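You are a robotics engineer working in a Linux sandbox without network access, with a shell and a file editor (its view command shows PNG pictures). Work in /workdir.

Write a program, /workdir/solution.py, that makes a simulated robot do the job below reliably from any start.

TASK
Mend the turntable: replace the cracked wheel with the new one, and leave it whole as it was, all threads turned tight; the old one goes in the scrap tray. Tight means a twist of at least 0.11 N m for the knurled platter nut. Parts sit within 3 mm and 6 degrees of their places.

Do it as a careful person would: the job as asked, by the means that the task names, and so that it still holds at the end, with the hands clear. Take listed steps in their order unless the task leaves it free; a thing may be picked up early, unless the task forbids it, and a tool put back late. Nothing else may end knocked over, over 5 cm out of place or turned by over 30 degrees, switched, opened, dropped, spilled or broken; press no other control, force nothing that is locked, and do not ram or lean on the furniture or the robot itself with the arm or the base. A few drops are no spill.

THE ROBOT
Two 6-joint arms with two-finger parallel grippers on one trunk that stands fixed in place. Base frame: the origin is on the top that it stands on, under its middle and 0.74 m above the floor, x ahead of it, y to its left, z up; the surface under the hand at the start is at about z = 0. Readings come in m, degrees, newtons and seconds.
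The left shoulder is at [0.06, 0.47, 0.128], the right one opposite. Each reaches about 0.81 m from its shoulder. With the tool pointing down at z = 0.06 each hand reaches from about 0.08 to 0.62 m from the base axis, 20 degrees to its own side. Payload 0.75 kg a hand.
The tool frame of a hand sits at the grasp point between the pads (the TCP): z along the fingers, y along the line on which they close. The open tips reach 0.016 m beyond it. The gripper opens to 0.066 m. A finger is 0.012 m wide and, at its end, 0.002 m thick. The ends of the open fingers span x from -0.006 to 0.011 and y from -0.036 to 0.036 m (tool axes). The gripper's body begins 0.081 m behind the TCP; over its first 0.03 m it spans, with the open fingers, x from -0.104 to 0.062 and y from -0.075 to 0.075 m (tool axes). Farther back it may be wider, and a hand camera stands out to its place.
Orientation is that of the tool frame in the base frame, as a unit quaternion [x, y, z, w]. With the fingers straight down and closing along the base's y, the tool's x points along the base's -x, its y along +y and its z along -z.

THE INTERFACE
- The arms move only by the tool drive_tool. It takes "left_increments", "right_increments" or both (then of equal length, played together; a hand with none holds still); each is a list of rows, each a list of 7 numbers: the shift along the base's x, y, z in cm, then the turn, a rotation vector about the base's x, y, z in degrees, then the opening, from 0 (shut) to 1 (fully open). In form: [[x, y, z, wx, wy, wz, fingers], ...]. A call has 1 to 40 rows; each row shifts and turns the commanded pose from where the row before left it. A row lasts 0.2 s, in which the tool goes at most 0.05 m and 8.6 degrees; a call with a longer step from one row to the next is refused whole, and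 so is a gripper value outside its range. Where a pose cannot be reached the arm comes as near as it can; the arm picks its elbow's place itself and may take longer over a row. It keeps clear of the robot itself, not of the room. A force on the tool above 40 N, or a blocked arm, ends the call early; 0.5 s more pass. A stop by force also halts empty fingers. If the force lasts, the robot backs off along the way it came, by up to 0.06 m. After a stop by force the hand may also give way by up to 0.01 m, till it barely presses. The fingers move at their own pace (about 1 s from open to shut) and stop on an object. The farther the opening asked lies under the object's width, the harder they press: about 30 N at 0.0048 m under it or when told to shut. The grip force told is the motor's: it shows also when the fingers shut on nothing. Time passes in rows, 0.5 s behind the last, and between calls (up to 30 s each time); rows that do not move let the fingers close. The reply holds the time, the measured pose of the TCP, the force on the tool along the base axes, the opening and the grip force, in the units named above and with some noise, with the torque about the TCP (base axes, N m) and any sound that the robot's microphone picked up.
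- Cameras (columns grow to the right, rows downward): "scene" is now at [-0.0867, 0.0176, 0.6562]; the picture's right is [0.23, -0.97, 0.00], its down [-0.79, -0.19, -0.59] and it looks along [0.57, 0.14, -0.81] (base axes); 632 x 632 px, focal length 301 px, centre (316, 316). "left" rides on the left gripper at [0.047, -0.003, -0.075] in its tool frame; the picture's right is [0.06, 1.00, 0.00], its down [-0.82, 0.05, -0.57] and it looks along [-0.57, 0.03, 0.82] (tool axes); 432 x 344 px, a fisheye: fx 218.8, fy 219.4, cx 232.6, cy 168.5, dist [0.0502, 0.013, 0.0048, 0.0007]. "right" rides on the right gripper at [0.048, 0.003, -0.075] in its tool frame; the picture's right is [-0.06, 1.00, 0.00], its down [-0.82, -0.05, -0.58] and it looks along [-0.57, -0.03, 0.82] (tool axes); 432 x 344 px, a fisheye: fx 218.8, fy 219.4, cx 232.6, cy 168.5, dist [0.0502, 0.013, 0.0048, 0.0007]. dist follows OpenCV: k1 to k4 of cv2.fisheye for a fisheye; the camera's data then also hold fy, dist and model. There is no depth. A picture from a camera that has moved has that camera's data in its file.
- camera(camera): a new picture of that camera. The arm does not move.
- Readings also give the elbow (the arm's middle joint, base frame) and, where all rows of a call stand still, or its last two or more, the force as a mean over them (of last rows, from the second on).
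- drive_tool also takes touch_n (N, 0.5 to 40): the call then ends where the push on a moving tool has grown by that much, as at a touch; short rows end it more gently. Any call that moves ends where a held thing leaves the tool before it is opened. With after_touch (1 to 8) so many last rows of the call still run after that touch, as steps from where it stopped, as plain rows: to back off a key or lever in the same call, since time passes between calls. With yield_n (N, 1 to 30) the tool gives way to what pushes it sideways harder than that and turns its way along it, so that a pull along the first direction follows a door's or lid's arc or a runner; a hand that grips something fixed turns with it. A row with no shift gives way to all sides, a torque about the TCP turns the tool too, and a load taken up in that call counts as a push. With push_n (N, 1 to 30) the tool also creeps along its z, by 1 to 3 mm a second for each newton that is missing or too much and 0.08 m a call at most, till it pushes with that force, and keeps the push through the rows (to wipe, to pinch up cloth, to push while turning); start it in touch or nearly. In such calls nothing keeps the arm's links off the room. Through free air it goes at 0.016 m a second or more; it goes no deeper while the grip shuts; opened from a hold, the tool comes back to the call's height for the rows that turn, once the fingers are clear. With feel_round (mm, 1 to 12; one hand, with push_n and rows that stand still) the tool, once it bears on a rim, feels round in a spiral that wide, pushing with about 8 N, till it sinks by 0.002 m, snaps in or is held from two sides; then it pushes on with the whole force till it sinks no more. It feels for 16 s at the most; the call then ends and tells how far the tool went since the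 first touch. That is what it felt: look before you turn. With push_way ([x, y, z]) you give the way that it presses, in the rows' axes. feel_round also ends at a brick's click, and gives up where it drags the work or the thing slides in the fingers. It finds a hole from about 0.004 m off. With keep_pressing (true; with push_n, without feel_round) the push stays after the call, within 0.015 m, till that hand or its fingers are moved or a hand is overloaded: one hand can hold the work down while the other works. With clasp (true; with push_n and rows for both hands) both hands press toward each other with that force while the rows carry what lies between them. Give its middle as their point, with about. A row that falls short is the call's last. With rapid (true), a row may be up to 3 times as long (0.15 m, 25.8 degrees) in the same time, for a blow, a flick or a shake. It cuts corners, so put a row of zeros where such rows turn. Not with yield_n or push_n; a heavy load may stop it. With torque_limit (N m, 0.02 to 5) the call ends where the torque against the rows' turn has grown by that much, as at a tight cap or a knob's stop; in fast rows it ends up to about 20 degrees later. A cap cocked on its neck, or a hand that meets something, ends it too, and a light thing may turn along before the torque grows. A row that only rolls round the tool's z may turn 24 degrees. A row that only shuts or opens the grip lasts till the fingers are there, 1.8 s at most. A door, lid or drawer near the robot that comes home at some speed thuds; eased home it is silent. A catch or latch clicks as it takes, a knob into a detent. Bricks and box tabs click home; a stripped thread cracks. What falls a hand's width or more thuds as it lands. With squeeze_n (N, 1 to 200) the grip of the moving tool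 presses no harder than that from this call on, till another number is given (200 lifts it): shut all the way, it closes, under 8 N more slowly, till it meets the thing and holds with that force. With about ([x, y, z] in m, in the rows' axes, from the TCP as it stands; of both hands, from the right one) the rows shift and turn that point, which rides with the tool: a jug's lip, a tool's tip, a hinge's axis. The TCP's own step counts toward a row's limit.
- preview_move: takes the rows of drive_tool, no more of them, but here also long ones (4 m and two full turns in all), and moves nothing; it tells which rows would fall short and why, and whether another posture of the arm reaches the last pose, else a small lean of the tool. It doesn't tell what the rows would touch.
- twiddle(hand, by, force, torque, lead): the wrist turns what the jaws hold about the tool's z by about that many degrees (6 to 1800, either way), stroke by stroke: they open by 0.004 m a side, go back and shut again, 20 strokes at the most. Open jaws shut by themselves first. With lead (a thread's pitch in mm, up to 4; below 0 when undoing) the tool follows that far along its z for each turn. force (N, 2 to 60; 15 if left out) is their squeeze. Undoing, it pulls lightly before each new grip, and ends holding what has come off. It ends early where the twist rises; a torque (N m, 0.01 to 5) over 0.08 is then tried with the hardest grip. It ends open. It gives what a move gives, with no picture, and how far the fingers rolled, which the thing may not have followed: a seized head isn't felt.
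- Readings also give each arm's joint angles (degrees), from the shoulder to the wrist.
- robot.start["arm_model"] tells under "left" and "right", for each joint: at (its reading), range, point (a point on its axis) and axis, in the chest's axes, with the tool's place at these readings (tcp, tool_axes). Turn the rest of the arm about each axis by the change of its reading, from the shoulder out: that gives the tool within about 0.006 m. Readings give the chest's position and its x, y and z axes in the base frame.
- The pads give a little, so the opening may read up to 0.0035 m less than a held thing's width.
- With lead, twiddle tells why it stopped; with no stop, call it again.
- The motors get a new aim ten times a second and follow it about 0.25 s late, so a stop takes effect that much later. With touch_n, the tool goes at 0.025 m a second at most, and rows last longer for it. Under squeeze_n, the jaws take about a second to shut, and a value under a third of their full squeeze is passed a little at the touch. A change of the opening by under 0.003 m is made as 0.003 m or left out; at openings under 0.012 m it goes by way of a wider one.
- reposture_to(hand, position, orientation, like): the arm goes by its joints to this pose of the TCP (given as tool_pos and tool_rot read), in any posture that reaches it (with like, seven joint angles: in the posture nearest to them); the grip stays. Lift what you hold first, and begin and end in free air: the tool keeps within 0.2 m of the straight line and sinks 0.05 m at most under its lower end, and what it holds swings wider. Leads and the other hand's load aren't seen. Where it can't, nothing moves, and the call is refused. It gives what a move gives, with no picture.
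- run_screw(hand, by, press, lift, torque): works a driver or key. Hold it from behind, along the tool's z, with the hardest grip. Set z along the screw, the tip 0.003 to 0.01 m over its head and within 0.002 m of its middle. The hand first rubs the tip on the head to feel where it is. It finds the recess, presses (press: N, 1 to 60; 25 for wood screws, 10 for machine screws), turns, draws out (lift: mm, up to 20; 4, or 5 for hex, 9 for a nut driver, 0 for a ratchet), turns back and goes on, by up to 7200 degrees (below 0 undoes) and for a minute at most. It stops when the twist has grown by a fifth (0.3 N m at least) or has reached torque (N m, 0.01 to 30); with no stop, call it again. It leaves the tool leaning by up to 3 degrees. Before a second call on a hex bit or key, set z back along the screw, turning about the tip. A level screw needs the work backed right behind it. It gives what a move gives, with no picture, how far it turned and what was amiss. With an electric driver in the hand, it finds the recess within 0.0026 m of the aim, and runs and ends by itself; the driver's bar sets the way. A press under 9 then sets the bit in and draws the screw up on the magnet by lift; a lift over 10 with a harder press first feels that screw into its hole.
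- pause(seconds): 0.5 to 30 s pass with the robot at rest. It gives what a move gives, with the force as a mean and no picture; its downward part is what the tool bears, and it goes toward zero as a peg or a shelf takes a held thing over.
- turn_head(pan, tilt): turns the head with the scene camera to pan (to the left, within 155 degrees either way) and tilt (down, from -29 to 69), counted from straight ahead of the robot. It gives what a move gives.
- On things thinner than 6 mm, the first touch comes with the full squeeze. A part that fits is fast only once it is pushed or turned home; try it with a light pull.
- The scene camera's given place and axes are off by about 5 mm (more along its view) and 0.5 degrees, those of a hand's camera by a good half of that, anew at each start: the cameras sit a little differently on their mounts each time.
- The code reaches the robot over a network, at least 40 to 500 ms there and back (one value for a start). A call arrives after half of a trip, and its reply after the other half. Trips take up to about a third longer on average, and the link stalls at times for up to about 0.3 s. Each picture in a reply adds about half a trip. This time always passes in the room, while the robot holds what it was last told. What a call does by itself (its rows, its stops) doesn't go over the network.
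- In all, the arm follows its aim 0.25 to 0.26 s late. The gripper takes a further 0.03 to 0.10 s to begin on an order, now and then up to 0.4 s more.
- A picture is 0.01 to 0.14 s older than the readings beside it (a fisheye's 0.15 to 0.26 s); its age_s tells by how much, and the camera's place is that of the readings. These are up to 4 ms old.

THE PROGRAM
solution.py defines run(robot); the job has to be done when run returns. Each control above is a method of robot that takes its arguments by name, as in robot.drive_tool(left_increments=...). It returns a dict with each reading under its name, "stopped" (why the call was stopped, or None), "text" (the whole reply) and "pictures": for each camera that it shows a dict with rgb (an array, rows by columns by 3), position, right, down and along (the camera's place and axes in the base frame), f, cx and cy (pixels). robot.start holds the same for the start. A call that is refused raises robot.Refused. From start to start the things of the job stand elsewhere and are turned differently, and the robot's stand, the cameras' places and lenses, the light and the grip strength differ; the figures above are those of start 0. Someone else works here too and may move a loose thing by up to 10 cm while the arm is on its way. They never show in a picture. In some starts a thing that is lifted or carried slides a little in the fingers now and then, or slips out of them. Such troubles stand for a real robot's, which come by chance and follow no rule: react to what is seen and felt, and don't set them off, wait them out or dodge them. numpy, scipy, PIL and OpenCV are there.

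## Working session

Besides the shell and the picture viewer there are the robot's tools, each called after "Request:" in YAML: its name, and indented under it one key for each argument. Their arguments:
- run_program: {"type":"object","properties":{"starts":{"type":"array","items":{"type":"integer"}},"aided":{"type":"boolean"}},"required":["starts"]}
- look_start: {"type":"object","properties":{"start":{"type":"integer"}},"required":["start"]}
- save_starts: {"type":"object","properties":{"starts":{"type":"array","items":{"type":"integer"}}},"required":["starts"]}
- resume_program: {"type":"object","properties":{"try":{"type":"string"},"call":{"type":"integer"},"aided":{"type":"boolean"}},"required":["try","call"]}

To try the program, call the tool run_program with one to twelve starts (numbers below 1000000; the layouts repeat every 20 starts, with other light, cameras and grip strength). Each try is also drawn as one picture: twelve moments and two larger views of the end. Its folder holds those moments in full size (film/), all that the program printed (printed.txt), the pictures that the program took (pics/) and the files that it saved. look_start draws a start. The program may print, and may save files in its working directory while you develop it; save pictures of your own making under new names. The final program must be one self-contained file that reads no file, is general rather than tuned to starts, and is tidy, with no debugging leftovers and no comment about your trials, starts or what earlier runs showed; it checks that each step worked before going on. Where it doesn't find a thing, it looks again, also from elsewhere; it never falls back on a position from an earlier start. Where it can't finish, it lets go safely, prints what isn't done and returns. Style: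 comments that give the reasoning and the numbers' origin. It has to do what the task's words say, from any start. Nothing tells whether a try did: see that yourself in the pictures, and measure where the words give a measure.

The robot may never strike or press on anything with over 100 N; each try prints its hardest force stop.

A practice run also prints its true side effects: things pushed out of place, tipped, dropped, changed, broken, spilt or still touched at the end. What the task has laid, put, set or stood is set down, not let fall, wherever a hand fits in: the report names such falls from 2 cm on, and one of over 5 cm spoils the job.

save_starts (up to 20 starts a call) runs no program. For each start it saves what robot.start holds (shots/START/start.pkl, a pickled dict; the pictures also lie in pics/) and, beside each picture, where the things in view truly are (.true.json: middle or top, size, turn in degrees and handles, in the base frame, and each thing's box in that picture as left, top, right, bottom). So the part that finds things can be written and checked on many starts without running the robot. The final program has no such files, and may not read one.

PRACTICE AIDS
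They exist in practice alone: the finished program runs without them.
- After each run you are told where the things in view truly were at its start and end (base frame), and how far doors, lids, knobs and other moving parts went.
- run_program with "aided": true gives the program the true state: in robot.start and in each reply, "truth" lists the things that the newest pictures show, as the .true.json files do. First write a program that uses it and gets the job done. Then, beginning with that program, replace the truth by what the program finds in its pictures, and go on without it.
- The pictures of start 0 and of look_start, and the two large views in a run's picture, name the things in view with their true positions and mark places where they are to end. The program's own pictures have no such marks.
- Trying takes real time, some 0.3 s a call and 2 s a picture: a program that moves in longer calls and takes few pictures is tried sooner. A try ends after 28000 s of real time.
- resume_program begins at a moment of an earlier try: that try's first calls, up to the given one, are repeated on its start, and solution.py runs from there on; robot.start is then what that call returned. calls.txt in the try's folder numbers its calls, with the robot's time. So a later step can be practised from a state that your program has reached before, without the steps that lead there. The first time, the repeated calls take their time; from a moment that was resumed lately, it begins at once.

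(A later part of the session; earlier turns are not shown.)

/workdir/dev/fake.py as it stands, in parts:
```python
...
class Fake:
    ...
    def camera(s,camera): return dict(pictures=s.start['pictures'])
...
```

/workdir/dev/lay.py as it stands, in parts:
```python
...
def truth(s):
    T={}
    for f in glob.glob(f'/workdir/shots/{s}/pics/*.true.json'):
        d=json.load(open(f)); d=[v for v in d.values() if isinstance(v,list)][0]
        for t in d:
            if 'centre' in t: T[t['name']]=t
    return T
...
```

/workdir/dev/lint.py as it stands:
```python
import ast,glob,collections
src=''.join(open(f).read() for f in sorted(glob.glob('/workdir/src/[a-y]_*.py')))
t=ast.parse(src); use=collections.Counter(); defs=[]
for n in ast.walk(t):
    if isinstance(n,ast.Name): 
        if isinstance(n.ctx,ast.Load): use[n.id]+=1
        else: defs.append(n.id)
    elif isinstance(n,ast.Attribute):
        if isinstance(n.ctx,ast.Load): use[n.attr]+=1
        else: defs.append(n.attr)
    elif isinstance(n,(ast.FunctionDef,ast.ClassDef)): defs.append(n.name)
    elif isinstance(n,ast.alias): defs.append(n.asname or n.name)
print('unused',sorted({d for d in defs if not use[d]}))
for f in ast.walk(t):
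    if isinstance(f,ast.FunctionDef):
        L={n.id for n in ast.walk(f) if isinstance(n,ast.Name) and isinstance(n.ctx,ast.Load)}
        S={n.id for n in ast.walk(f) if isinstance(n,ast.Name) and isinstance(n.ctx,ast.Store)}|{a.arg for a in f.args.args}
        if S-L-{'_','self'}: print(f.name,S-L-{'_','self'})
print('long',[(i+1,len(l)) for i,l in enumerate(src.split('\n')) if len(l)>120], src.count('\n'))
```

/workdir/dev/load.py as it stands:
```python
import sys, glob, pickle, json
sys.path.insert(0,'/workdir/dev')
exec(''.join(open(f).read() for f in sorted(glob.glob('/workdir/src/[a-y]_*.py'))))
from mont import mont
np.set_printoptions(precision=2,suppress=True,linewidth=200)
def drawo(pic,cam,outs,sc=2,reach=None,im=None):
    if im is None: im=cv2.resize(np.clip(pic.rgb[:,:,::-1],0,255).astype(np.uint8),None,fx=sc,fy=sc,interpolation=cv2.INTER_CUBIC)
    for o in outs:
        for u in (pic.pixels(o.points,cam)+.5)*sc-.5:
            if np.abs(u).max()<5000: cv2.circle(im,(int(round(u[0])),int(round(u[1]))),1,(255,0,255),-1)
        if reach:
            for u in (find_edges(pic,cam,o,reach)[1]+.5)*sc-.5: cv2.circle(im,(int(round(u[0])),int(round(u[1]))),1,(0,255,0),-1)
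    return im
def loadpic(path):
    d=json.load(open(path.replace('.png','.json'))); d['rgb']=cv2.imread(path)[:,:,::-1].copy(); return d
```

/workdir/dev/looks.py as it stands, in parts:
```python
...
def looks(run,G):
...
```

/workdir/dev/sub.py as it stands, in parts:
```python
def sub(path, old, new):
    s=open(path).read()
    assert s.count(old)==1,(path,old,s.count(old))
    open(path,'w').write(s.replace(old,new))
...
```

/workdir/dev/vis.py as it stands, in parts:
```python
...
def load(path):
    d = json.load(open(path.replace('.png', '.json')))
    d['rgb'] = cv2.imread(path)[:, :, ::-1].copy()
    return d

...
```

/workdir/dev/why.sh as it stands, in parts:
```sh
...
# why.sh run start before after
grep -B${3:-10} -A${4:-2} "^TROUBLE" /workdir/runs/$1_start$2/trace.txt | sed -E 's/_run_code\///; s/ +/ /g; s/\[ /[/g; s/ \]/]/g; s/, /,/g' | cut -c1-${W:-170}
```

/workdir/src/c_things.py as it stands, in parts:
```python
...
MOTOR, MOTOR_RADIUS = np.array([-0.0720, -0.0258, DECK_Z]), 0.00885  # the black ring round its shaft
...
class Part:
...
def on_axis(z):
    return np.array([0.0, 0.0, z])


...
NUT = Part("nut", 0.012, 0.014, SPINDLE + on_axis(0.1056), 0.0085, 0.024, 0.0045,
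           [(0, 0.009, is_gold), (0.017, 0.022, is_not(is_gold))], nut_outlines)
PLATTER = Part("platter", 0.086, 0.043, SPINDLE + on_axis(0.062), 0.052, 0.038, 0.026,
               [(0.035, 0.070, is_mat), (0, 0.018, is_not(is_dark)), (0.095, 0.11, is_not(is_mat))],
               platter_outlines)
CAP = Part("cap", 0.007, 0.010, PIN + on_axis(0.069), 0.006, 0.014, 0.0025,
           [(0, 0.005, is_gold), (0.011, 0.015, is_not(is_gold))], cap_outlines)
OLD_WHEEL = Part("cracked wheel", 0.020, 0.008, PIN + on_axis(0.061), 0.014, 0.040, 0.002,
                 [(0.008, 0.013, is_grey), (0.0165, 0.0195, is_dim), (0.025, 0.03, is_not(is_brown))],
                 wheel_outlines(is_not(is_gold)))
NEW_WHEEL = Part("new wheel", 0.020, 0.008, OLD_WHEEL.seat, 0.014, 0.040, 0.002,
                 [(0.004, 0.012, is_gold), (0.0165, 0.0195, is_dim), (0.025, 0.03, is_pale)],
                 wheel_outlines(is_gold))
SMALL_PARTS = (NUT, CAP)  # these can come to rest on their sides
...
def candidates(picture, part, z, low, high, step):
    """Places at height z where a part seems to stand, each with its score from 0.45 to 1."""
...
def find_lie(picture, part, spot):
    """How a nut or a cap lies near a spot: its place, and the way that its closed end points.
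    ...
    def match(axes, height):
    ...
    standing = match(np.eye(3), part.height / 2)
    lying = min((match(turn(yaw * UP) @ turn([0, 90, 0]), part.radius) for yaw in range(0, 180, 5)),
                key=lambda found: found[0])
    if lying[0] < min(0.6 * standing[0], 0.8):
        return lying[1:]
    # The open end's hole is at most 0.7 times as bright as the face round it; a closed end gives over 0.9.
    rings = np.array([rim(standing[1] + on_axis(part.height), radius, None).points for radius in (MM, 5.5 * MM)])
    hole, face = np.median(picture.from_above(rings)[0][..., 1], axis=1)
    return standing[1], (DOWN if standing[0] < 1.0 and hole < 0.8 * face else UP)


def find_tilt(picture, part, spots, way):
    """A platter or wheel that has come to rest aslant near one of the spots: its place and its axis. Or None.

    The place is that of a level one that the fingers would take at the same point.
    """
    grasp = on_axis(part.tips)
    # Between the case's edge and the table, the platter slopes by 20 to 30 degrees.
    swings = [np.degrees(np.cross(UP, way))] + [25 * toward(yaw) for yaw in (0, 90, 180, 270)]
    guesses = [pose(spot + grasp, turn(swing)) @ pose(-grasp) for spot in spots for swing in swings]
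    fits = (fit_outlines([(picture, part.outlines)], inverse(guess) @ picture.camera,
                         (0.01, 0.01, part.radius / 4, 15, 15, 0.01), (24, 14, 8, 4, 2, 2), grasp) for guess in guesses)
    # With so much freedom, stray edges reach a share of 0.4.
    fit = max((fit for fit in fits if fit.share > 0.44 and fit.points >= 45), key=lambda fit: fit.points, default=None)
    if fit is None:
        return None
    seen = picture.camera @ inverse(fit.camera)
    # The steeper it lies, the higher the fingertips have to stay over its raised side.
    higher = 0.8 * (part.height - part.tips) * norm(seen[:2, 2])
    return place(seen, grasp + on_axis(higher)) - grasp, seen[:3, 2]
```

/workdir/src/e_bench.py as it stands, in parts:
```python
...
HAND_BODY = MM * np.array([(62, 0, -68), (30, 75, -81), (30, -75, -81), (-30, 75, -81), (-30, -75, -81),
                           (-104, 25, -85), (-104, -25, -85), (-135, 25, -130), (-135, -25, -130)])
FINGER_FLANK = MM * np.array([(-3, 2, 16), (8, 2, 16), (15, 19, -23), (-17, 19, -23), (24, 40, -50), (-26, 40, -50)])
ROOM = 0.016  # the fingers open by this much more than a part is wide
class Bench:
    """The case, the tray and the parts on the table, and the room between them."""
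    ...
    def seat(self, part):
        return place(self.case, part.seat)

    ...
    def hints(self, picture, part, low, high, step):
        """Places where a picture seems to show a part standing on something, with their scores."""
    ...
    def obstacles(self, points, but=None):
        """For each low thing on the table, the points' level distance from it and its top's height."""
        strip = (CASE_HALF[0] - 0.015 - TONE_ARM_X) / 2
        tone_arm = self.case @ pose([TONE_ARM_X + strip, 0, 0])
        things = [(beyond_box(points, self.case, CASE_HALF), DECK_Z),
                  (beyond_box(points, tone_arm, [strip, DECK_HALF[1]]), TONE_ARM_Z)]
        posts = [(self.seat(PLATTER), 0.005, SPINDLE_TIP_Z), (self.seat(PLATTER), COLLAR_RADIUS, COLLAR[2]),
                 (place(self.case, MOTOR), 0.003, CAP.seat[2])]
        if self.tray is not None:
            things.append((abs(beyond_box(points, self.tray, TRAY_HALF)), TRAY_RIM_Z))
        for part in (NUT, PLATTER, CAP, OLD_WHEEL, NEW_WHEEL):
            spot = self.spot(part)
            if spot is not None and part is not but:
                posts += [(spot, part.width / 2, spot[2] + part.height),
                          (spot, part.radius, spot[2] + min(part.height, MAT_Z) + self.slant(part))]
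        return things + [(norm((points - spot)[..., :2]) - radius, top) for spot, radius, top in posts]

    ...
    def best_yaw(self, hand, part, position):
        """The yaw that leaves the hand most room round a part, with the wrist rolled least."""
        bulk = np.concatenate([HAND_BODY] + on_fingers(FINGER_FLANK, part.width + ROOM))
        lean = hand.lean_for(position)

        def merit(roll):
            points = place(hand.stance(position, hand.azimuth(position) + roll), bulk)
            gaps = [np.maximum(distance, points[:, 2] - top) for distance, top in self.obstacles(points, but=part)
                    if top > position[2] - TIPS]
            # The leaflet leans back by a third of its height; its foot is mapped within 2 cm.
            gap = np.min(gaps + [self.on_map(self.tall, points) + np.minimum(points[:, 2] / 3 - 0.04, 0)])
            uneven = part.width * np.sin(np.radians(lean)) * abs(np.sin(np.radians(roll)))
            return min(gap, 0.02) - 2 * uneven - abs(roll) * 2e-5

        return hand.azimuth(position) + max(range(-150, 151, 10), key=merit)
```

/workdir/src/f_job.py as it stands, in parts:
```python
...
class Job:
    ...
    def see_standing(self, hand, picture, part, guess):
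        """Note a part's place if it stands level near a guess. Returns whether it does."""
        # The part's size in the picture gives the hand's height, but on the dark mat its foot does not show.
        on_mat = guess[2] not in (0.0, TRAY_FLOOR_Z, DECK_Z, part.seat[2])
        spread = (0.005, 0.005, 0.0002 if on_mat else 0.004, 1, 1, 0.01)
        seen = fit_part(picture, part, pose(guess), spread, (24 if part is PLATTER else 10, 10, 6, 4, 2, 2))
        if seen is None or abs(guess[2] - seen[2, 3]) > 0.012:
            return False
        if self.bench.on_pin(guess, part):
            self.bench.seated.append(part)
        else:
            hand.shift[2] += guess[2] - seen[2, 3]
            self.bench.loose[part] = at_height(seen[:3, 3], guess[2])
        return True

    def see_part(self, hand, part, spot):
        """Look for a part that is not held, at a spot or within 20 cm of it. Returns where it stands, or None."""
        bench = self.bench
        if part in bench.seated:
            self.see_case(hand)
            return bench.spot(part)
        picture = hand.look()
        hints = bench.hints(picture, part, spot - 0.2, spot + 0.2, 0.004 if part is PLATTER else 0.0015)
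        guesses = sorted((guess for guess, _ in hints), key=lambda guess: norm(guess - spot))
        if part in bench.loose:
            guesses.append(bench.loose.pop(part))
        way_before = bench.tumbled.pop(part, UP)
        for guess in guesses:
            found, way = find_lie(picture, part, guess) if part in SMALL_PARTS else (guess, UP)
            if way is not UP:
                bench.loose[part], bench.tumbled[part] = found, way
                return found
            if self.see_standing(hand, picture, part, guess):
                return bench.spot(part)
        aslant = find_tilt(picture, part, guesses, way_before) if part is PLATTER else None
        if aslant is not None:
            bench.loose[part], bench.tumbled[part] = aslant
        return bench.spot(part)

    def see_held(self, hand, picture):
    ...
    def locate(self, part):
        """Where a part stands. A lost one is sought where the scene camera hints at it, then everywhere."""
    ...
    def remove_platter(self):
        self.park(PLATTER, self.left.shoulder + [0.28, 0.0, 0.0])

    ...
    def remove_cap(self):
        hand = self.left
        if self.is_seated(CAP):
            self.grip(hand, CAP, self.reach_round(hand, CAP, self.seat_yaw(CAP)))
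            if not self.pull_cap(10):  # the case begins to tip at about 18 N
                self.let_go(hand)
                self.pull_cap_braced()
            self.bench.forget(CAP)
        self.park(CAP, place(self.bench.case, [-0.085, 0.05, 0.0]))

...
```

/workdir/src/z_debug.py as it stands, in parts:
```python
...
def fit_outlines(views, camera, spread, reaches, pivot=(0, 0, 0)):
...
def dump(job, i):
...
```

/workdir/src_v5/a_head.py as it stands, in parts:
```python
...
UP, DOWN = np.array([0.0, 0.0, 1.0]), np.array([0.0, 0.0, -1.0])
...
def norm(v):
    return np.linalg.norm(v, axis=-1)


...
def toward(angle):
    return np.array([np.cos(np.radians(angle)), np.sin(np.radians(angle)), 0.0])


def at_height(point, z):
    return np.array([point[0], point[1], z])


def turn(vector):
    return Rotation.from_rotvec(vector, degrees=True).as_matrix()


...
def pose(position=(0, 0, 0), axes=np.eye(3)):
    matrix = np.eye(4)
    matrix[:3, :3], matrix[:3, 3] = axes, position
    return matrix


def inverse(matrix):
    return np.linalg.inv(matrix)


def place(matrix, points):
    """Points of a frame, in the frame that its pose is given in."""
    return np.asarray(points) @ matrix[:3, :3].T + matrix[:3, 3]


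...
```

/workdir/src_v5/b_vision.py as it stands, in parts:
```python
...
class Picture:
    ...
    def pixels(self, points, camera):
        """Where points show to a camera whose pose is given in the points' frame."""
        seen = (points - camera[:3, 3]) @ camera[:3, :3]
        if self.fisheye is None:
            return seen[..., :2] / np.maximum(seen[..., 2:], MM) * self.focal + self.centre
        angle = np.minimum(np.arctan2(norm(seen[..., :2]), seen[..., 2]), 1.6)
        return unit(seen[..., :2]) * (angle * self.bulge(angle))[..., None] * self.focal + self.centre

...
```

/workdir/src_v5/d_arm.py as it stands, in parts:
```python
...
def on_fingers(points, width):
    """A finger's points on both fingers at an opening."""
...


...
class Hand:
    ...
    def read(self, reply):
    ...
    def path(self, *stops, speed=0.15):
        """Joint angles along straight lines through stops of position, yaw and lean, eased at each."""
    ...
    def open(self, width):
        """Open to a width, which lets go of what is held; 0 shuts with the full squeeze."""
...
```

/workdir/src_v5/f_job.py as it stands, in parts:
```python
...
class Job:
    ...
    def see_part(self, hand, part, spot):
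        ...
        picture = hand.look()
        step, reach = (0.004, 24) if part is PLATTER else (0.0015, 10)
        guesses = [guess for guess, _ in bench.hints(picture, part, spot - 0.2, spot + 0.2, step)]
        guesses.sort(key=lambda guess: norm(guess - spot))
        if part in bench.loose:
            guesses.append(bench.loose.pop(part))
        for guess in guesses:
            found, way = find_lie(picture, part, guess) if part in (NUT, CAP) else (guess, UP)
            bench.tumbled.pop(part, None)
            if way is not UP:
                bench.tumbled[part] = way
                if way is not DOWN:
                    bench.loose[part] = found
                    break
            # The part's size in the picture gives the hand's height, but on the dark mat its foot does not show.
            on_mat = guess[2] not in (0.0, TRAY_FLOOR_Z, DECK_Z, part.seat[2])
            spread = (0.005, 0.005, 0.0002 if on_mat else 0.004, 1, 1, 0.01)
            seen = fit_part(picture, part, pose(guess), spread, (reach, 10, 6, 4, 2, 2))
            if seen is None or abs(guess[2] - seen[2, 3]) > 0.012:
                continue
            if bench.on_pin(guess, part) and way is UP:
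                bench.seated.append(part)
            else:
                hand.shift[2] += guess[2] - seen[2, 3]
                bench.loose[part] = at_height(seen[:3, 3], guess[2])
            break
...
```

```bash
cd /workdir && for s in 2409 3302 3505 3118 3200; do echo "#### $s"; grep -nE "INJECT|TROUBLE|TRUTH new wheel|=====|part new wheel" runs/027_start$s/trace.txt | sed -E 's/ +/ /g' | cut -c1-170 | sed -n '/===== 5/,$p' | head -24; done
```

```text
#### 2409
499:===== 5 fit_wheel call 288
507: part new wheel [325.35 10.48 0. ] in tool [ 4.3 3.76 49.24] dz 0.2 
513: part new wheel [325.29 10.69 0. ] in tool [ 1.01 0.67 33.69] dz -0.1 
519: part new wheel [325.5 10.75 0. ] in tool [ 2.11 1.22 20.95] dz -0.1 
525: TRUTH new wheel (0.322, 0.02, 0.011) -163.0 1
529:INJECT drop new wheel 11
532:TROUBLE the new wheel has slipped out of the fingers ['fit_wheel', 'fit_loosely', 'slide_on', 'travel', 'arrive', 'drive', 'play2']
542: TRUTH new wheel (0.287, 0.256, 0.071) 90.0 28
552: part new wheel
560: part new wheel
569: part new wheel
576: part new wheel [291.65 250.16 58. ] in tool [112.3 180.98 130.91] dz -0.9 
584: part new wheel [287.99 249.56 58. ] in tool [ 5.54 1.54 44.23] dz -6.6 
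595: part new wheel
596:TROUBLE the new wheel is not where it was ['fit_wheel', 'fetch', 'take', 'reach_round', 'see']
615: part new wheel
623: part new wheel
631: part new wheel
638: part new wheel [287.01 248.3 58. ] in tool [113.73 174.95 130.85] dz -6.9 
645: part new wheel [288.27 249.33 58. ] in tool [ 0.25 0.18 51.12] dz -6.7 
652: part new wheel
653:TROUBLE the new wheel is not where it was ['fit_wheel', 'fetch', 'take', 'reach_round', 'see']
672: part new wheel
682: part new wheel
#### 3302
472:===== 5 fit_wheel call 271
480: part new wheel [183.8 -43.47 0. ] in tool [ 2.67 -4.8 50.42] dz 1.6 
486: part new wheel [183.99 -43.46 0. ] in tool [ 2.57 1.19 36.49] dz 1.3 
491: part new wheel [184.07 -43.56 0. ] in tool [ 1.25 -0.17 21.78] dz 1.4 
497: TRUTH new wheel (0.191, -0.048, 0.011) 105.0 1
501:INJECT drop new wheel 13
504:TROUBLE the new wheel has slipped out of the fingers ['fit_wheel', 'fit_loosely', 'slide_on', 'travel', 'arrive', 'drive', 'play2']
514: TRUTH new wheel (0.207, 0.264, 0.07) 7.0 25
523: part new wheel [201.95 266.93 58. ] in tool [-26.39 -5.22 132.35] dz 1.6 
530: part new wheel [201.04 269.55 58. ] in tool [ 1.56 2.13 41.26] dz -7.1 
538: part new wheel
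539:TROUBLE the new wheel is not where it was ['fit_wheel', 'fetch', 'take', 'reach_round', 'see']
558: part new wheel [200.8 267.59 58. ] in tool [-27.37 -3.3 136.28] dz -0.2 
565: part new wheel [201.16 269.76 58. ] in tool [ 1.2 2.63 44.67] dz -6.8 
574: part new wheel
575:TROUBLE the new wheel is not where it was ['fit_wheel', 'fetch', 'take', 'reach_round', 'see']
593: part new wheel [200.9 267.85 58. ] in tool [-25.33 -5.77 138.27] dz -0.5 
600: part new wheel [201.11 269.66 58. ] in tool [ 0.34 1.17 43.59] dz -6.8 
606: part new wheel [201.5 269.75 58. ] in tool [ 1.63 0.34 21.47] dz -7.0 
610:TROUBLE the fingers missed the new wheel ['fit_wheel', 'fetch', 'take', 'lift', 'grip']
621: TRUTH new wheel (0.207, 0.277, 0.076) 15.0 51
632: part new wheel
633:TROUBLE the new wheel is not where it was ['fit_wheel', 'fetch', 'take', 'reach_round', 'see']
#### 3505
393:===== 5 fit_wheel call 236
400: part new wheel [ 260.22 -195.33 0. ] in tool [ 2.7 0.63 49.69] dz 1.9 
407: part new wheel [ 259.92 -195.78 0. ] in tool [ 0.73 -0.46 19.25] dz 2.0 
417: TRUTH new wheel (0.259, -0.195, 0.016) -27.0 1
425: TRUTH new wheel (0.143, -0.071, 0.024) -62.0 1
448: TRUTH new wheel (0.144, -0.072, 0.004) -62.0 0
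450: part new wheel [140.27 -70.9 0. ] in tool [ 5.71 -0.31 50.95] dz 2.6 
456: part new wheel [140.74 -71.29 0. ] in tool [ 1.59 0.39 34.83] dz 2.7 
461: part new wheel [141. -70.87 0. ] in tool [ 2.22 0.62 22.62] dz 2.5 
469: TRUTH new wheel (0.139, -0.068, 0.013) -64.0 1
473:INJECT drop new wheel 11
476:TROUBLE the new wheel has slipped out of the fingers ['fit_wheel', 'fit_loosely', 'slide_on', 'travel', 'arrive', 'drive', 'play2']
486: TRUTH new wheel (0.207, 0.16, 0.071) -158.0 27
496: part new wheel
506: part new wheel
513: part new wheel [200.78 161.56 58. ] in tool [ 59.63 73.78 125.72] dz -3.9 
520: part new wheel [202.47 160.9 58. ] in tool [ 0.07 -1.4 48.47] dz -6.5 
529: part new wheel
530:TROUBLE the new wheel is not where it was ['fit_wheel', 'fetch', 'take', 'reach_round', 'see']
549: part new wheel
557: part new wheel
564: part new wheel [200.16 161.52 58. ] in tool [ 59.76 72.99 134.05] dz -4.9 
573: part new wheel
574:TROUBLE the new wheel is not where it was ['fit_wheel', 'fetch', 'take', 'reach_round', 'see']
#### 3118
411:===== 5 fit_wheel call 246
419: part new wheel [442.76 45.15 0. ] in tool [-4.24 0.29 48.65] dz 0.2 
425: part new wheel [442.61 45.04 0. ] in tool [ 1.25 -0.69 36.42] dz -0.0 
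430: part new wheel [442.45 45.29 0. ] in tool [ 1.8 0.27 21.77] dz 0.2 
436: TRUTH new wheel (0.442, 0.053, 0.008) 55.0 1
440:INJECT drop new wheel 11
443:TROUBLE the new wheel has slipped out of the fingers ['fit_wheel', 'fit_loosely', 'slide_on', 'travel', 'arrive', 'drive', 'play2']
453: TRUTH new wheel (0.195, 0.144, 0.071) 45.0 30
463: part new wheel
471: part new wheel
479: part new wheel
485: part new wheel
493: part new wheel
501: part new wheel
507: part new wheel
513: part new wheel
520: part new wheel
526: part new wheel
532: part new wheel
538: part new wheel
539:TROUBLE the new wheel is nowhere in sight ['fit_wheel', 'fetch', 'locate']
558: part new wheel
566: part new wheel
574: part new wheel
#### 3200
377:===== 5 fit_wheel call 218
384: part new wheel [ 239.26 -153.77 0. ] in tool [ 2.22 -13.31 51.31] dz 0.3 
390: part new wheel [ 238.11 -153.79 0. ] in tool [ 2.5 1.58 36.83] dz 0.8 
395: part new wheel [ 237.89 -152.94 0. ] in tool [ 1.77 1.13 22.22] dz 0.6 
401: TRUTH new wheel (0.236, -0.156, 0.015) 146.0 0
410: TRUTH new wheel (0.187, -0.002, 0.021) 158.0 0
433: TRUTH new wheel (0.187, 0.004, 0.004) 157.0 0
435: part new wheel [175.3 8.62 0. ] in tool [ 4.06 -16.28 50.91] dz -0.9 
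441: part new wheel [175.03 8.96 0. ] in tool [ 2.61 -0.89 36.77] dz -1.0 
446: part new wheel [175.29 9.13 0. ] in tool [ 2.04 0.17 21.79] dz -1.1 
452: TRUTH new wheel (0.186, 0.006, 0.011) 156.0 1
456:INJECT drop new wheel 2
459:TROUBLE the new wheel has slipped out of the fingers ['fit_wheel', 'fit_loosely', 'slide_on', 'travel', 'arrive', 'drive', 'play2']
469: TRUTH new wheel (0.181, 0.186, 0.073) 133.0 37
479: part new wheel
487: part new wheel
493: part new wheel
499: part new wheel
507: part new wheel
513: part new wheel
519: part new wheel
525: part new wheel
532: part new wheel
538: part new wheel
```

```bash
cd /workdir && cat dev/mont.py; cat > dev/t_tilt3.py <<'EOF'
# all empty-hand looks of run 027: free-tilt fit for the wheels against truth
exec(open('/workdir/dev/load.py').read())
from looks import looks
import re,os,multiprocessing as mp
P={p.name:p for p in (NUT,PLATTER,CAP,OLD_WHEEL,NEW_WHEEL)}
def truths(run):
    n=None; T={}; truth={}
    for l in open(f'/workdir/runs/{run}/trace.txt'):
        m=re.match(r'\s*(\d+) cam',l)
        if m: n=int(m[1]); truth[n]=dict(T)
        m=re.match(r'\s+TRUTH (platter|new wheel|cracked wheel) \((.*)\) (\S+) (\S+)',l)
        if m: T[m[1]]=(np.array(eval(m[2])),float(m[4])); truth[n]=dict(T)
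    return truth
if __name__=='__main__':
    ims=[]
    for run,ns in (('027_start2409',None),('027_start3302',None),('027_start3505',None),('027_start3200',None),('027_start2001',None),('027_start3708',None)):
        L=looks(run,globals()); T=truths(run)
        name='cracked wheel' if run[-4:] in('2001','3708') else 'new wheel'
        c=[n for n in sorted(L) if not L[n]['held'] and name in T[n] and (T[n][name][1]>4)]
        c=sorted(c,key=lambda n:norm(L[n]['pic'].camera[:3,3]-T[n][name][0]))
        print(run,[(n,round(norm(L[n]['pic'].camera[:3,3]-T[n][name][0])*1000),T[n][name][1]) for n in c][:12])
        for n in (c[0],c[min(len(c)-1,3)]):
            ims.append(cv2.resize(np.clip(L[n]['pic'].rgb[:,:,::-1],0,255).astype(np.uint8),None,fx=1.1,fy=1.1))
    cv2.imwrite('/workdir/pics/m.png',np.vstack([np.hstack(ims[i:i+4]) for i in range(0,12,4)]))
EOF
python3 dev/t_tilt3.py
```

```text
import sys, cv2, numpy as np, glob
def mont(files, out, cols=3, sc=1.5, rot=False, crop=None):
    ims=[]
    for f in files:
        im=cv2.imread(f) if isinstance(f,str) else f
        if crop: im=im[crop[1]:crop[3],crop[0]:crop[2]]
        if rot: im=im[::-1,::-1]
        im=cv2.resize(im,None,fx=sc,fy=sc,interpolation=cv2.INTER_CUBIC)
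        if isinstance(f,str): cv2.putText(im,f.split('/')[-1][:-4],(4,16),0,0.5,(0,255,0),1)
        ims.append(im)
    h=max(i.shape[0] for i in ims); w=max(i.shape[1] for i in ims)
    ims=[cv2.copyMakeBorder(i,0,h-i.shape[0],0,w-i.shape[1],0) for i in ims]
    while len(ims)%cols: ims.append(np.zeros_like(ims[0]))
    cv2.imwrite(out,np.vstack([np.hstack(ims[i:i+cols]) for i in range(0,len(ims),cols)]))
if __name__=='__main__':
    import argparse
    a=argparse.ArgumentParser(); a.add_argument('files',nargs='+'); a.add_argument('-o',default='/workdir/pics/m.png'); a.add_argument('-c',type=int,default=3); a.add_argument('-s',type=float,default=1.5); a.add_argument('-r',action='store_true'); a.add_argument('-k',type=int,nargs=4)
    a=a.parse_args(); mont(a.files,a.o,a.c,a.s,a.r,a.k)
027_start2409 [(371, 96, 28.0), (432, 96, 28.0), (400, 97, 28.0), (340, 108, 28.0), (336, 121, 28.0), (369, 123, 28.0), (429, 124, 28.0), (398, 124, 28.0), (357, 210, 28.0), (327, 210, 28.0), (390, 211, 28.0), (353, 211, 28.0)]
027_start3302 [(329, 99, 25.0), (348, 100, 25.0), (308, 101, 25.0), (363, 123, 51.0), (305, 126, 25.0), (346, 126, 25.0), (326, 127, 25.0), (322, 211, 25.0), (301, 213, 25.0), (342, 213, 25.0)]
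027_start3505 [(317, 94, 27.0), (369, 95, 27.0), (367, 121, 27.0), (342, 121, 27.0), (313, 122, 27.0), (394, 122, 27.0), (390, 207, 27.0), (363, 208, 27.0), (309, 209, 27.0), (338, 209, 27.0), (305, 209, 27.0), (355, 210, 27.0)]
027_start3200 [(344, 207, 37.0), (460, 207, 37.0), (340, 207, 37.0), (402, 207, 37.0), (335, 208, 37.0), (277, 208, 37.0), (285, 208, 37.0), (281, 208, 37.0), (452, 208, 37.0), (394, 208, 37.0), (456, 208, 37.0), (398, 208, 37.0)]
027_start2001 [(203, 98, 36.0), (222, 99, 36.0), (201, 122, 36.0), (220, 123, 36.0), (216, 203, 36.0), (197, 205, 36.0)]
027_start3708 [(268, 103, 175.0), (251, 103, 175.0), (233, 103, 175.0), (217, 104, 175.0), (248, 127, 175.0), (231, 127, 175.0), (265, 129, 175.0), (215, 131, 175.0), (211, 221, 175.0), (207, 653, 175.0)]
```

View /workdir/pics/m.png

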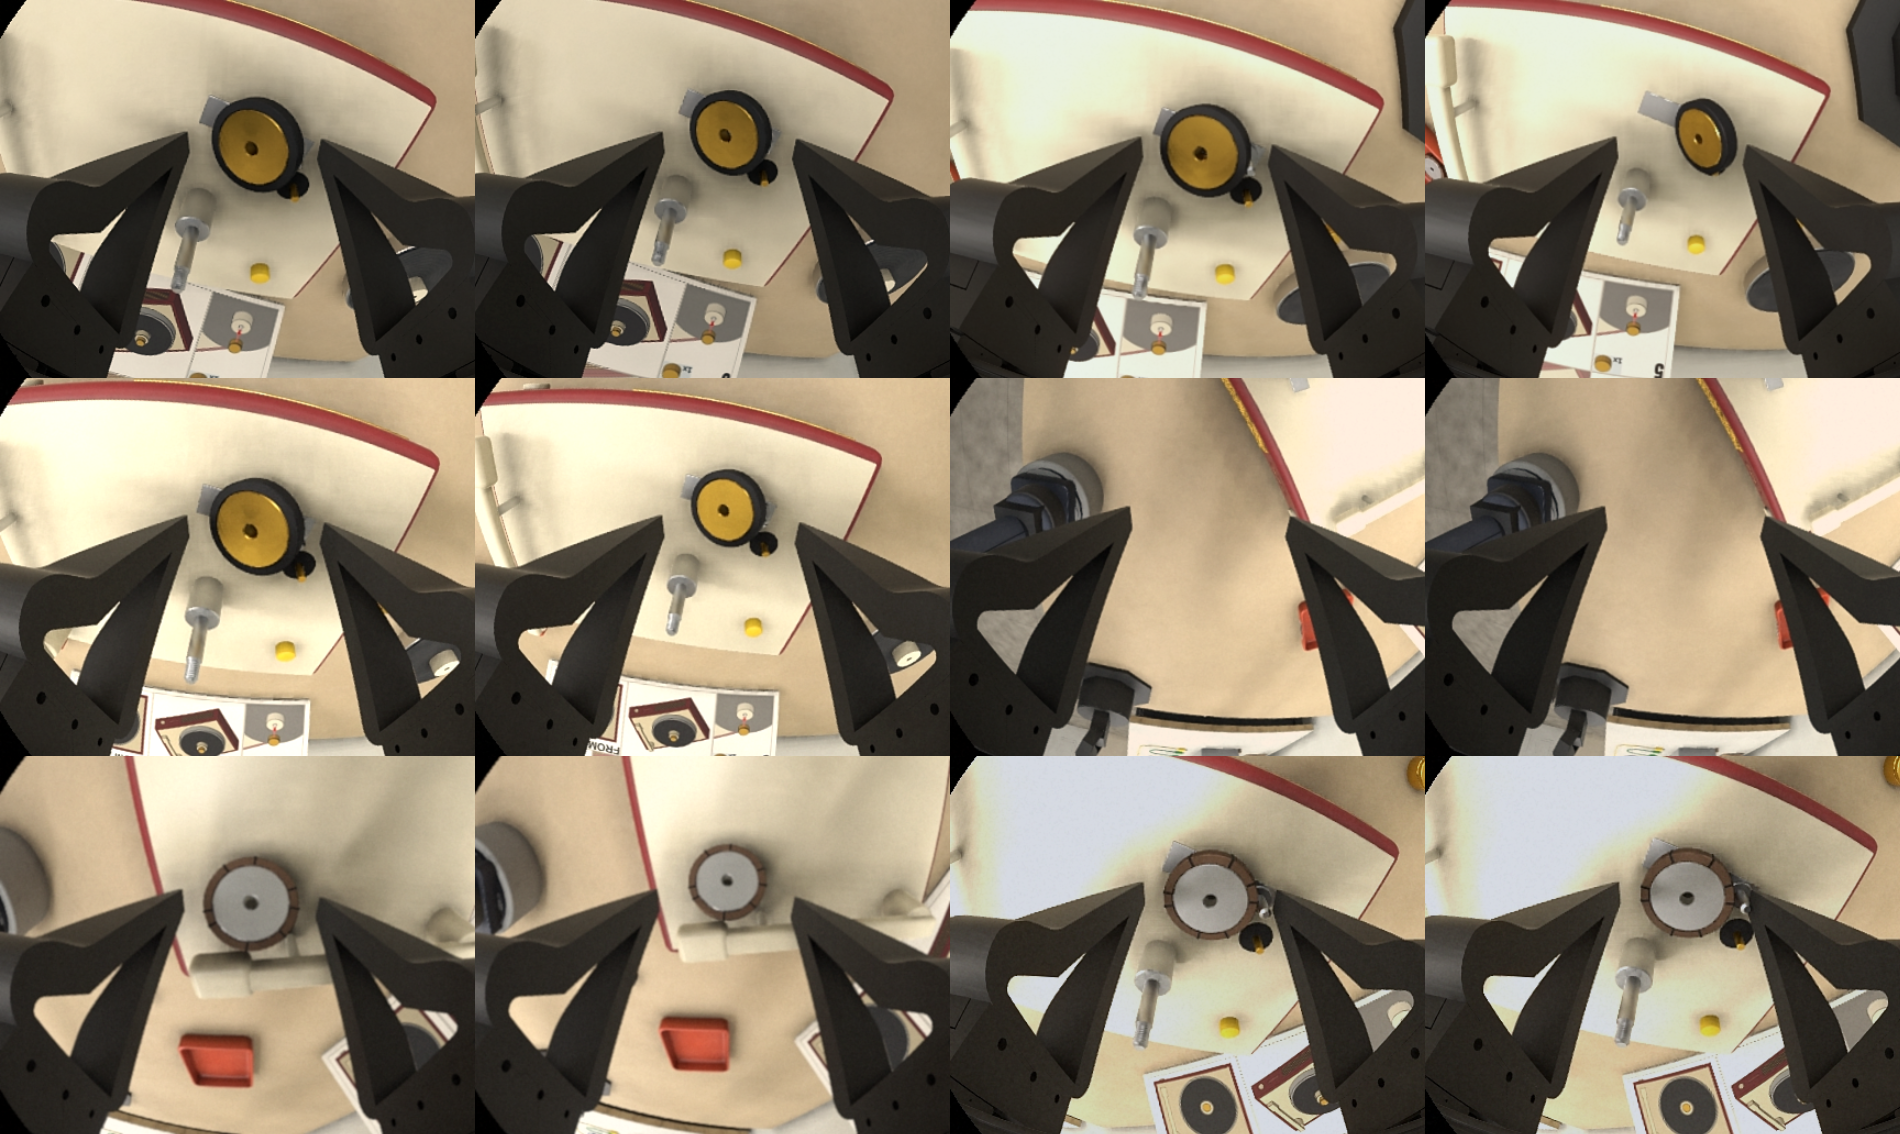

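```bash
cd /workdir && nproc && cat > dev/t_tilt4.py <<'EOF'
# standing fit against free-tilt fit for wheels and platter, from a guess near the truth
exec(open('/workdir/dev/t_tilt3.py').read().split("if __name__")[0])
def free(picture,part,spot,way=UP):
    grasp = on_axis(part.tips)
    swings = [np.degrees(np.cross(UP, way))] + [25 * toward(yaw) for yaw in (0, 90, 180, 270)]
    guesses = [pose(spot + grasp, turn(swing)) @ pose(-grasp) for swing in swings]
    fits = [fit_outlines([(picture, part.outlines)], inverse(guess) @ picture.camera,
                         (0.01, 0.01, 0.02 if part is PLATTER else .01, 15, 15, 0.01), (24, 14, 8, 4, 2, 2), grasp) for guess in guesses]
    fit=max(fits,key=lambda f:f.points)
    return fit,picture.camera@inverse(fit.camera)
def one(run):
    L=looks(run,globals()); T=truths(run); out=[]
    for n in sorted(L):
        if L[n]['held'] or 'see_part' not in L[n]['who']: continue
        p=L[n]['pic']
        for part in (OLD_WHEEL,NEW_WHEEL):
            if part.name not in T[n]: continue
            c,t=T[n][part.name]; t=min(t,180-t)
            if norm((c-p.camera[:3,3])[:2])>.13: continue
            u=p.pixels(c,p.camera)
            if not(20<u[0]<410 and 20<u[1]<325) or p.clear[int(u[1]),int(u[0])]<1: continue
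            z=0.058 if c[2]>.05 else 0
            if c[2]>.05 and 'platter' in L[n]['seated']: continue
            g=[h for h in candidates(p,part,z,c-.03,c+.03,.0015)]
            hint=bool(g); g=g[0][0] if g else at_height(c,z)
            s=fit_outlines([(p,part.outlines)],inverse(pose(g))@p.camera,(0.005,0.005,0.004,1,1,.01),(10,10,6,4,2,2),on_axis(.004))
            f,seen=free(p,part,g)
            out.append((run[-8:],n,part.name[:3],round(norm(c-p.camera[:3,3])*1000),hint,t,s.points,round(s.share,2),f.points,round(f.share,2),round(np.degrees(np.arccos(seen[2,2]))),np.round((place(seen,on_axis(.004))-c)*1000)))
    return out
if __name__=='__main__':
    runs=[r for r in sorted(os.listdir('/workdir/runs')) if r[:3] in('027',)]
    with mp.Pool(4) as pool: res=sum(pool.map(one,runs),[])
    pickle.dump(res,open('/workdir/dev/tilt4.pkl','wb'))
    lev=[r for r in res if r[5]<8]; til=[r for r in res if r[5]>=8]
    print(len(lev),len(til))
    print('level: standing share pct',np.percentile([r[7] for r in lev],[1,5,10,25,50]),'free tilt',np.percentile([r[10] for r in lev],[50,90,95,99,100]))
    for r in lev:
        if r[10]>7 or r[7]<.5: print('L',*r)
    seen=set()
    for r in til:
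        k=(r[0],r[3]//20)
        if k not in seen: seen.add(k); print('T',*r)
EOF
time python3 dev/t_tilt4.py
```

```text
2
221 73
level: standing share pct [0.03 0.05 0.5  0.77 0.89] free tilt [ 1.   4.   5.  12.4 21. ]
L tart2001 108 cra 108 True 0.0 3 0.03 74 0.81 1 [-9.  8.  0.]
L tart2001 247 cra 135 True 0.0 6 0.05 100 0.85 2 [-7.  7.  3.]
L tart2409 112 cra 109 True 0.0 3 0.04 27 0.26 13 [ -2.  -7. -14.]
L tart2612 411 new 163 True 0.0 39 0.33 38 0.32 1 [ 6. -4. -1.]
L tart2714 112 cra 113 True 0.0 3 0.04 72 0.77 1 [5. 0. 1.]
L tart2714 206 cra 104 True 0.0 4 0.04 110 0.93 3 [-6.  6. -0.]
L tart2714 266 new 103 True 0.0 3 0.03 108 0.92 1 [10. -1.  0.]
L tart3118 105 cra 114 True 0.0 2 0.02 80 0.86 1 [-2. -2. -0.]
L tart3118 173 cra 104 True 0.0 5 0.05 96 0.81 1 [-1. -4. -0.]
L tart3118 199 cra 104 True 0.0 7 0.06 13 0.12 21 [-23.  27.  20.]
L tart3118 254 new 118 True 0.0 5 0.05 118 1.0 1 [-2. -8.  0.]
L tart3118 256 new 103 True 0.0 5 0.05 118 1.0 1 [-3. -8. -0.]
L tart3118 371 cra 283 True 0.0 56 0.47 59 0.5 2 [ 1. -4. -1.]
L tart3118 487 cra 283 True 0.0 58 0.49 58 0.49 2 [-0. -6.  2.]
L tart3200 108 cra 108 True 0.0 7 0.08 72 0.78 2 [-13.   6.  -0.]
L tart3200 138 cra 101 True 0.0 4 0.04 34 0.29 10 [-18.   2.  -8.]
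L tart3200 168 cra 130 True 0.0 3 0.03 77 0.65 0 [-12.   5.  -0.]
L tart3302 172 cra 103 True 0.0 7 0.06 104 0.88 0 [-7.  5. -0.]
L tart3302 246 cra 106 True 0.0 6 0.06 106 0.9 2 [-8.  1.  1.]
L tart3505 212 cra 101 True 0.0 6 0.06 107 0.91 3 [-4. -3. -0.]
L tart3913 111 cra 112 True 0.0 6 0.08 19 0.35 19 [-25.  18.   2.]
L tart4015 205 new 104 True 0.0 5 0.05 118 1.0 1 [ 2.  5. -0.]
T tart2001 197 cra 205 True 36.0 56 0.47 89 0.75 35 [-8.  9. -1.]
T tart2001 201 cra 122 True 36.0 57 0.48 89 0.75 34 [-9.  9. -6.]
T tart2001 203 cra 98 True 36.0 10 0.1 19 0.17 37 [-15.   3.   5.]
T tart2409 319 new 212 True 28.0 38 0.32 117 0.99 27 [ 0. -9. -4.]
T tart2409 336 new 121 True 28.0 53 0.45 114 0.97 27 [ 1. -7. -2.]
T tart2409 340 new 108 True 28.0 6 0.05 114 0.97 27 [ 1. -7. -7.]
T tart2409 371 new 96 True 28.0 31 0.26 114 0.97 27 [ 1. -7. -7.]
T tart3118 276 new 214 True 30.0 39 0.33 111 0.94 28 [ 0. -6. -3.]
T tart3200 277 new 208 True 37.0 27 0.23 112 0.95 35 [-12.   3.  -3.]
T tart3302 301 new 213 True 25.0 52 0.44 117 0.99 24 [-7.  4. -0.]
T tart3302 305 new 126 True 25.0 60 0.51 115 0.97 24 [-6.  5.  1.]
T tart3302 308 new 101 True 25.0 47 0.4 115 0.97 25 [-6.  5. -7.]
T tart3302 329 new 99 True 25.0 47 0.4 114 0.97 25 [-6.  5. -7.]
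T tart3505 299 new 211 True 27.0 27 0.23 114 0.97 26 [-7. -1. -0.]
T tart3505 313 new 122 True 27.0 51 0.43 113 0.96 26 [-5.  0. -5.]
T tart3505 317 new 94 True 27.0 35 0.3 113 0.96 27 [-4.  0. -7.]
real	0m21.110s
user	0m36.682s
sys	0m1.022s
```

```bash
cd /workdir && grep -nE "INJECT|TROUBLE|TRUTH (platter|platter nut|nut)|=====|part platter|held .* platter|free_spot" runs/027_start2612/trace.txt | sed -E 's/ +/ /g' | cut -c1-150 | sed -n '/===== 7/,$p' | head -60
```

```text
610:===== 7 fit_platter call 361
631: part platter [401.53 575.62 0. ] in tool [-1.8 -1.6 85.26] dz -0.3 
637: part platter [401.91 575.85 0. ] in tool [ 1.58 0.04 70.06] dz 0.1 
643: part platter [401.97 576.48 0. ] in tool [ 1.1 0.66 43.73] dz -0.1 
651: TRUTH platter (0.389, 0.575, 0.032) -60.0 1
653: held True platter [ 3.01 -0.09 41.17] tilt [-0.86 0.55] off seat [-326.51 -86.44 -51.41]
655:INJECT drop platter 85
659:TROUBLE the platter has slipped out of the fingers ['fit_platter', 'fit_loosely', 'slide_on', 'travel', 'arrive', 'drive', 'play2']
669: TRUTH platter (0.329, 0.385, 0.058) -104.0 27
703: part platter [336.36 386.68 41.23] in tool [-29.57 -32.62 148.4 ] dz -0.2 [0.17 0.42 0.89]
739: part platter [336.93 386.19 41.14] in tool [ 1.39 0.25 85.79] dz -0.2 [0.18 0.42 0.89]
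768: part platter [337.19 387.38 41.04] in tool [ 1.41 -0.34 70.4 ] dz -0.2 [0.18 0.44 0.88]
803: part platter [337.69 387.59 40.67] in tool [ 2.52 -1.17 46.26] dz -0.2 [0.18 0.44 0.88]
809: TRUTH platter (0.327, 0.386, 0.068) -103.0 26
810: held False platter [ 3. 0. 40.81] tilt None off seat [-135.02 -38.85 -10.22]
811: free_spot platter [395. 575. 0.]
817: TRUTH platter (0.379, 0.578, 0.076) -153.0 26
818: held False platter [ 3. 0. 40.81] tilt None off seat [-324.06 -93.84 -1.85]
851: TRUTH platter (0.386, 0.58, 0.029) -148.0 5
854: part platter [395.03 574.88 0. ] in tool [ 4.83 -0.72 77.87] dz -7.5 
860: part platter [395.1 575.37 0. ] in tool [ 1.37 -0.01 46.57] dz -6.7 
866: TRUTH platter (0.385, 0.576, 0.037) -148.0 5
869: held False platter [ 1.62 -0.5 41.54] tilt [-5.39 1.3 ] off seat [-320.1 -92.22 -53.46]
870: free_spot platter [395. 575. 0.]
875: TRUTH platter (0.386, 0.58, 0.048) -148.0 5
877: held False platter [ 1.68 -0.43 41.56] tilt [-5.33 1.35] off seat [-324.94 -93.96 -42.58]
896: TRUTH platter (0.388, 0.579, 0.029) -149.0 5
898: part platter [396.43 574.32 0. ] in tool [ 2.68 -0.95 84.99] dz -7.4 
903: part platter [396.6 575.11 0. ] in tool [ 1.15 0.26 46.89] dz -7.0 
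910: TRUTH platter (0.386, 0.579, 0.037) -148.0 5
912: held False platter [ 1.2 -0.48 41.66] tilt [-5.31 1.23] off seat [-323.44 -92.93 -53.4 ]
913: free_spot platter [395. 575. 0.]
918: TRUTH platter (0.386, 0.579, 0.049) -149.0 5
920: held False platter [ 1.25 -0.49 41.7 ] tilt [-5.26 1.16] off seat [-324.34 -92.96 -41.76]
934:TROUBLE the platter does not lie square in the fingers ['fit_platter', 'fetch']
944: TRUTH platter (0.386, 0.58, 0.029) -149.0 5
966: part platter [398.24 577.54 0. ] in tool [-1.06 0.98 76.58] dz -7.3 
972: part platter [398.54 577.4 0. ] in tool [ 2.3 -0.4 71.74] dz -7.4 
977: part platter [398.63 577.86 0. ] in tool [ 1.41 0.54 45.64] dz -6.9 
984: TRUTH platter (0.388, 0.576, 0.031) -148.0 1
987: held True platter [ 0.04 0.04 48.08] tilt [0.03 0.26] off seat [-327.52 -89.03 -58.83]
993: TRUTH platter (0.287, 0.255, 0.15) 152.0 1
995: held True platter [ 0.14 0.04 48.2 ] tilt [0.15 0.08] off seat [-1.21 -0.31 66.67]
999: TRUTH platter (0.287, 0.254, 0.141) 152.0 1
1001: held True platter [ 0.13 0.04 48.21] tilt [0.08 0.05] off seat [-0.49 0.05 57.43]
1026: TRUTH platter (0.29, 0.256, 0.084) 151.0 0
```

```bash
cd /workdir && cp -r src src_v6 && cat dev/sub.py && cat > /tmp/e.py <<'EOF'
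import sys; sys.path.insert(0,'/workdir/dev')
from sub import *
sub(C,'''    return standing[1], (DOWN if standing[0] < 1.0 and hole < 0.8 * face else UP)
''','''    return standing[1], (DOWN if standing[0] < 1.0 and hole < 0.8 * face else UP)
''')
s=open(C).read()
i=s.index('def find_tilt')
s=s[:i]+'''def find_tilt(picture, part, spot):
    """How the platter or a wheel lies near a spot: its place, and its axis if it has come to rest aslant.

    The place is that of a level one that the fingers would take at the same point.
    """
    grasp = on_axis(part.tips)
    # Propped on the case's edge or on a pin, they slope by 20 to 40 degrees.
    guesses = [pose(spot + grasp, turn(swing)) @ pose(-grasp) for swing in 25 * np.r_[np.eye(3)[:2], -np.eye(3)]
               * [1, 1, 0]]
    fit = max((fit_outlines([(picture, part.outlines)], inverse(guess) @ picture.camera,
                            (0.01, 0.01, 0.02, 15, 15, 0.01), (24, 14, 8, 4, 2, 2), grasp) for guess in guesses),
              key=lambda fit: fit.points)
    seen = picture.camera @ inverse(fit.camera)
    # With so much freedom, stray edges reach a share of 0.4 of the platter's outlines and 0.55 of a wheel's.
    if fit.points < 45 or fit.share < (0.44 if part is PLATTER else 0.6) or seen[2, 2] > np.cos(np.radians(8)):
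        return spot, UP
    # The steeper it lies, the higher the fingertips have to stay over what stands out below them.
    higher = 0.2 * (part.radius - part.width / 2) * norm(seen[:2, 2])
    return place(seen, grasp + on_axis(higher)) - grasp, seen[:3, 2]
'''
s=s.replace('''    guesses = [pose(spot + grasp, turn(swing)) @ pose(-grasp) for swing in 25 * np.r_[np.eye(3)[:2], -np.eye(3)]
               * [1, 1, 0]]
''','''    swings = [np.zeros(3)] + [25 * toward(yaw) for yaw in (0, 90, 180, 270)]
    guesses = [pose(spot + grasp, turn(swing)) @ pose(-grasp) for swing in swings]
''')
open(C,'w').write(s)
sub(F,'''        way_before = bench.tumbled.pop(part, UP)
        for guess in guesses:
            found, way = find_lie(picture, part, guess) if part in SMALL_PARTS else (guess, UP)
            if way is not UP:
                bench.loose[part], bench.tumbled[part] = found, way
                return found
            if self.see_standing(hand, picture, part, guess):
                return bench.spot(part)
        aslant = find_tilt(picture, part, guesses, way_before) if part is PLATTER else None
        if aslant is not None:
            bench.loose[part], bench.tumbled[part] = aslant
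        return bench.spot(part)
''','''        bench.tumbled.pop(part, None)
        for guess in guesses:
            found, way = (find_lie if part in SMALL_PARTS else find_tilt)(picture, part, guess)
            if way is not UP:
                bench.loose[part], bench.tumbled[part] = found, way
                break
            if self.see_standing(hand, picture, part, guess):
                break
        return bench.spot(part)
''')
sub(F,'''        if seen is None or abs(guess[2] - seen[2, 3]) > 0.012:
            return False
''','''        # The height has to agree with the hand's, with or without its last correction.
        if seen is None or min(abs(guess[2] - seen[2, 3] + undone) for undone in (0, hand.shift[2])) > 0.012:
            return False
''')
sub(E,'''                 (place(self.case, MOTOR), 0.003, CAP.seat[2])]''','''                 (place(self.case, MOTOR), 0.003, CAP.seat[2]), (self.seat(CAP), 0.003, CAP.seat[2] + CAP.depth)]''')
sub(E,'''        bulk = np.concatenate([HAND_BODY] + on_fingers(FINGER_FLANK, part.width + ROOM))
''','''        bulk = np.concatenate([HAND_BODY, *on_fingers(FINGER_FLANK, part.width + ROOM),
                               *on_fingers(FINGER_FLANK, part.width)])
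''')
sub(F,'''        hand = self.left
        spot = self.bench.seat(PLATTER) + (PLATTER.depth + 0.015) * UP
''','''        hand = self.left
        if self.locate(PLATTER)[2] != 0:  # after a slip it may lie on the case
            self.remove_platter()
        spot = self.bench.seat(PLATTER) + (PLATTER.depth + 0.015) * UP
''')
EOF
python3 /tmp/e.py && python3 dev/lint.py
cat > dev/t_tilt5.py <<'EOF'
# see_part's loop on all empty-hand looks: tilt-first from the hints, against truth
exec(open('/workdir/dev/t_tilt3.py').read().split("if __name__")[0])
def one(run):
    try:
        L=looks(run,globals()); T=truths(run); st=pickle.load(open(f'/workdir/runs/{run}/state_2.pkl','rb'))
    except Exception: return []
    b=Bench.__new__(Bench); b.__dict__.update(st['bench']); b.seated=[]; b.loose={}; b.tumbled={}; b.bare=b.bare/1000; b.tall=b.tall/1000
    out=[]
    for n in sorted(L):
        if L[n]['held'] or 'see_part' not in L[n]['who']: continue
        p=L[n]['pic']; s=p.camera[:3,3]
        for part in (PLATTER,OLD_WHEEL,NEW_WHEEL):
            if part.name in L[n]['seated']: continue
            c,t=T[n].get(part.name,(np.ones(3),0)); t=min(t,180-t)
            g=sorted([h for h,_ in b.hints(p,part,s-.2,s+.2,.004 if part is PLATTER else .0015)],key=lambda h:norm(h-s))
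            near=norm((c-s)[:2])<.13; got=False
            for h in g:
                f,way=find_tilt(p,part,h)
                if way is not UP:
                    tilt=np.degrees(np.arccos(way[2])); err=norm((f-c)[:2]); ok=err<.028 and abs(tilt-t)<5; got|=ok
                    out.append(('ok' if ok else 'BAD',run,n,part.name,round(err*1000),round(tilt),t))
            if t>8 and near and not got: out.append(('MISS',run,n,part.name,len(g),t))
            if t<=8: out.append(('level',))
    return out
if __name__=='__main__':
    runs=[r for r in sorted(os.listdir('/workdir/runs')) if r[:3] in sys.argv[1:]]
    with mp.Pool(2) as pool: res=sum(pool.map(one,runs),[])
    from collections import Counter
    print(Counter(r[0] for r in res))
    for r in res:
        if r[0] in('BAD','MISS'): print(*r)
EOF
time python3 dev/t_tilt5.py 026 027
```

```text
def sub(path, old, new):
    s=open(path).read()
    assert s.count(old)==1,(path,old,s.count(old))
    open(path,'w').write(s.replace(old,new))
def between(path, a, b, new):
    s=open(path).read(); i=s.index(a); j=s.index(b,i+1) if b else len(s)
    open(path,'w').write(s[:i]+new+s[j:])
A,B,C,D,E,F=['/workdir/src/'+n+'.py' for n in ('a_head','b_vision','c_things','d_arm','e_bench','f_job')]
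unused ['_', '__init__', 'run']
deck_outlines {'eye'}
tray_outlines {'eye'}
long [] 1744
Counter({'level': 1220, 'ok': 308, 'BAD': 14, 'MISS': 13})
BAD 026_start2001 147 platter 26 27 0.0
BAD 026_start3302 157 platter 40 33 0.0
BAD 027_start2001 203 cracked wheel 12 18 36.0
BAD 027_start2001 222 cracked wheel 12 30 36.0
BAD 027_start2001 222 cracked wheel 12 30 36.0
BAD 027_start2001 222 cracked wheel 12 30 36.0
MISS 027_start2001 222 cracked wheel 3 36.0
BAD 027_start2714 372 platter 24 29 0.0
BAD 027_start2714 372 platter 24 29 0.0
BAD 027_start2916 307 cracked wheel 370 54 0.0
MISS 027_start3118 288 new wheel 0 30.0
MISS 027_start3118 346 new wheel 0 30.0
MISS 027_start3118 404 new wheel 0 30.0
MISS 027_start3118 462 new wheel 0 30.0
MISS 027_start3200 285 new wheel 0 37.0
MISS 027_start3200 289 new wheel 0 37.0
MISS 027_start3200 344 new wheel 0 37.0
MISS 027_start3200 348 new wheel 0 37.0
MISS 027_start3200 402 new wheel 0 37.0
MISS 027_start3200 406 new wheel 0 37.0
MISS 027_start3200 460 new wheel 0 37.0
MISS 027_start3200 464 new wheel 0 37.0
BAD 027_start3913 382 platter 27 26 0.0
BAD 027_start3913 382 platter 27 26 0.0
BAD 027_start3913 382 platter 27 26 0.0
BAD 027_start3913 382 platter 27 26 0.0
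BAD 027_start3913 455 platter 24 23 0.0
real	2m44.219s
user	4m48.913s
sys	0m1.071s
```

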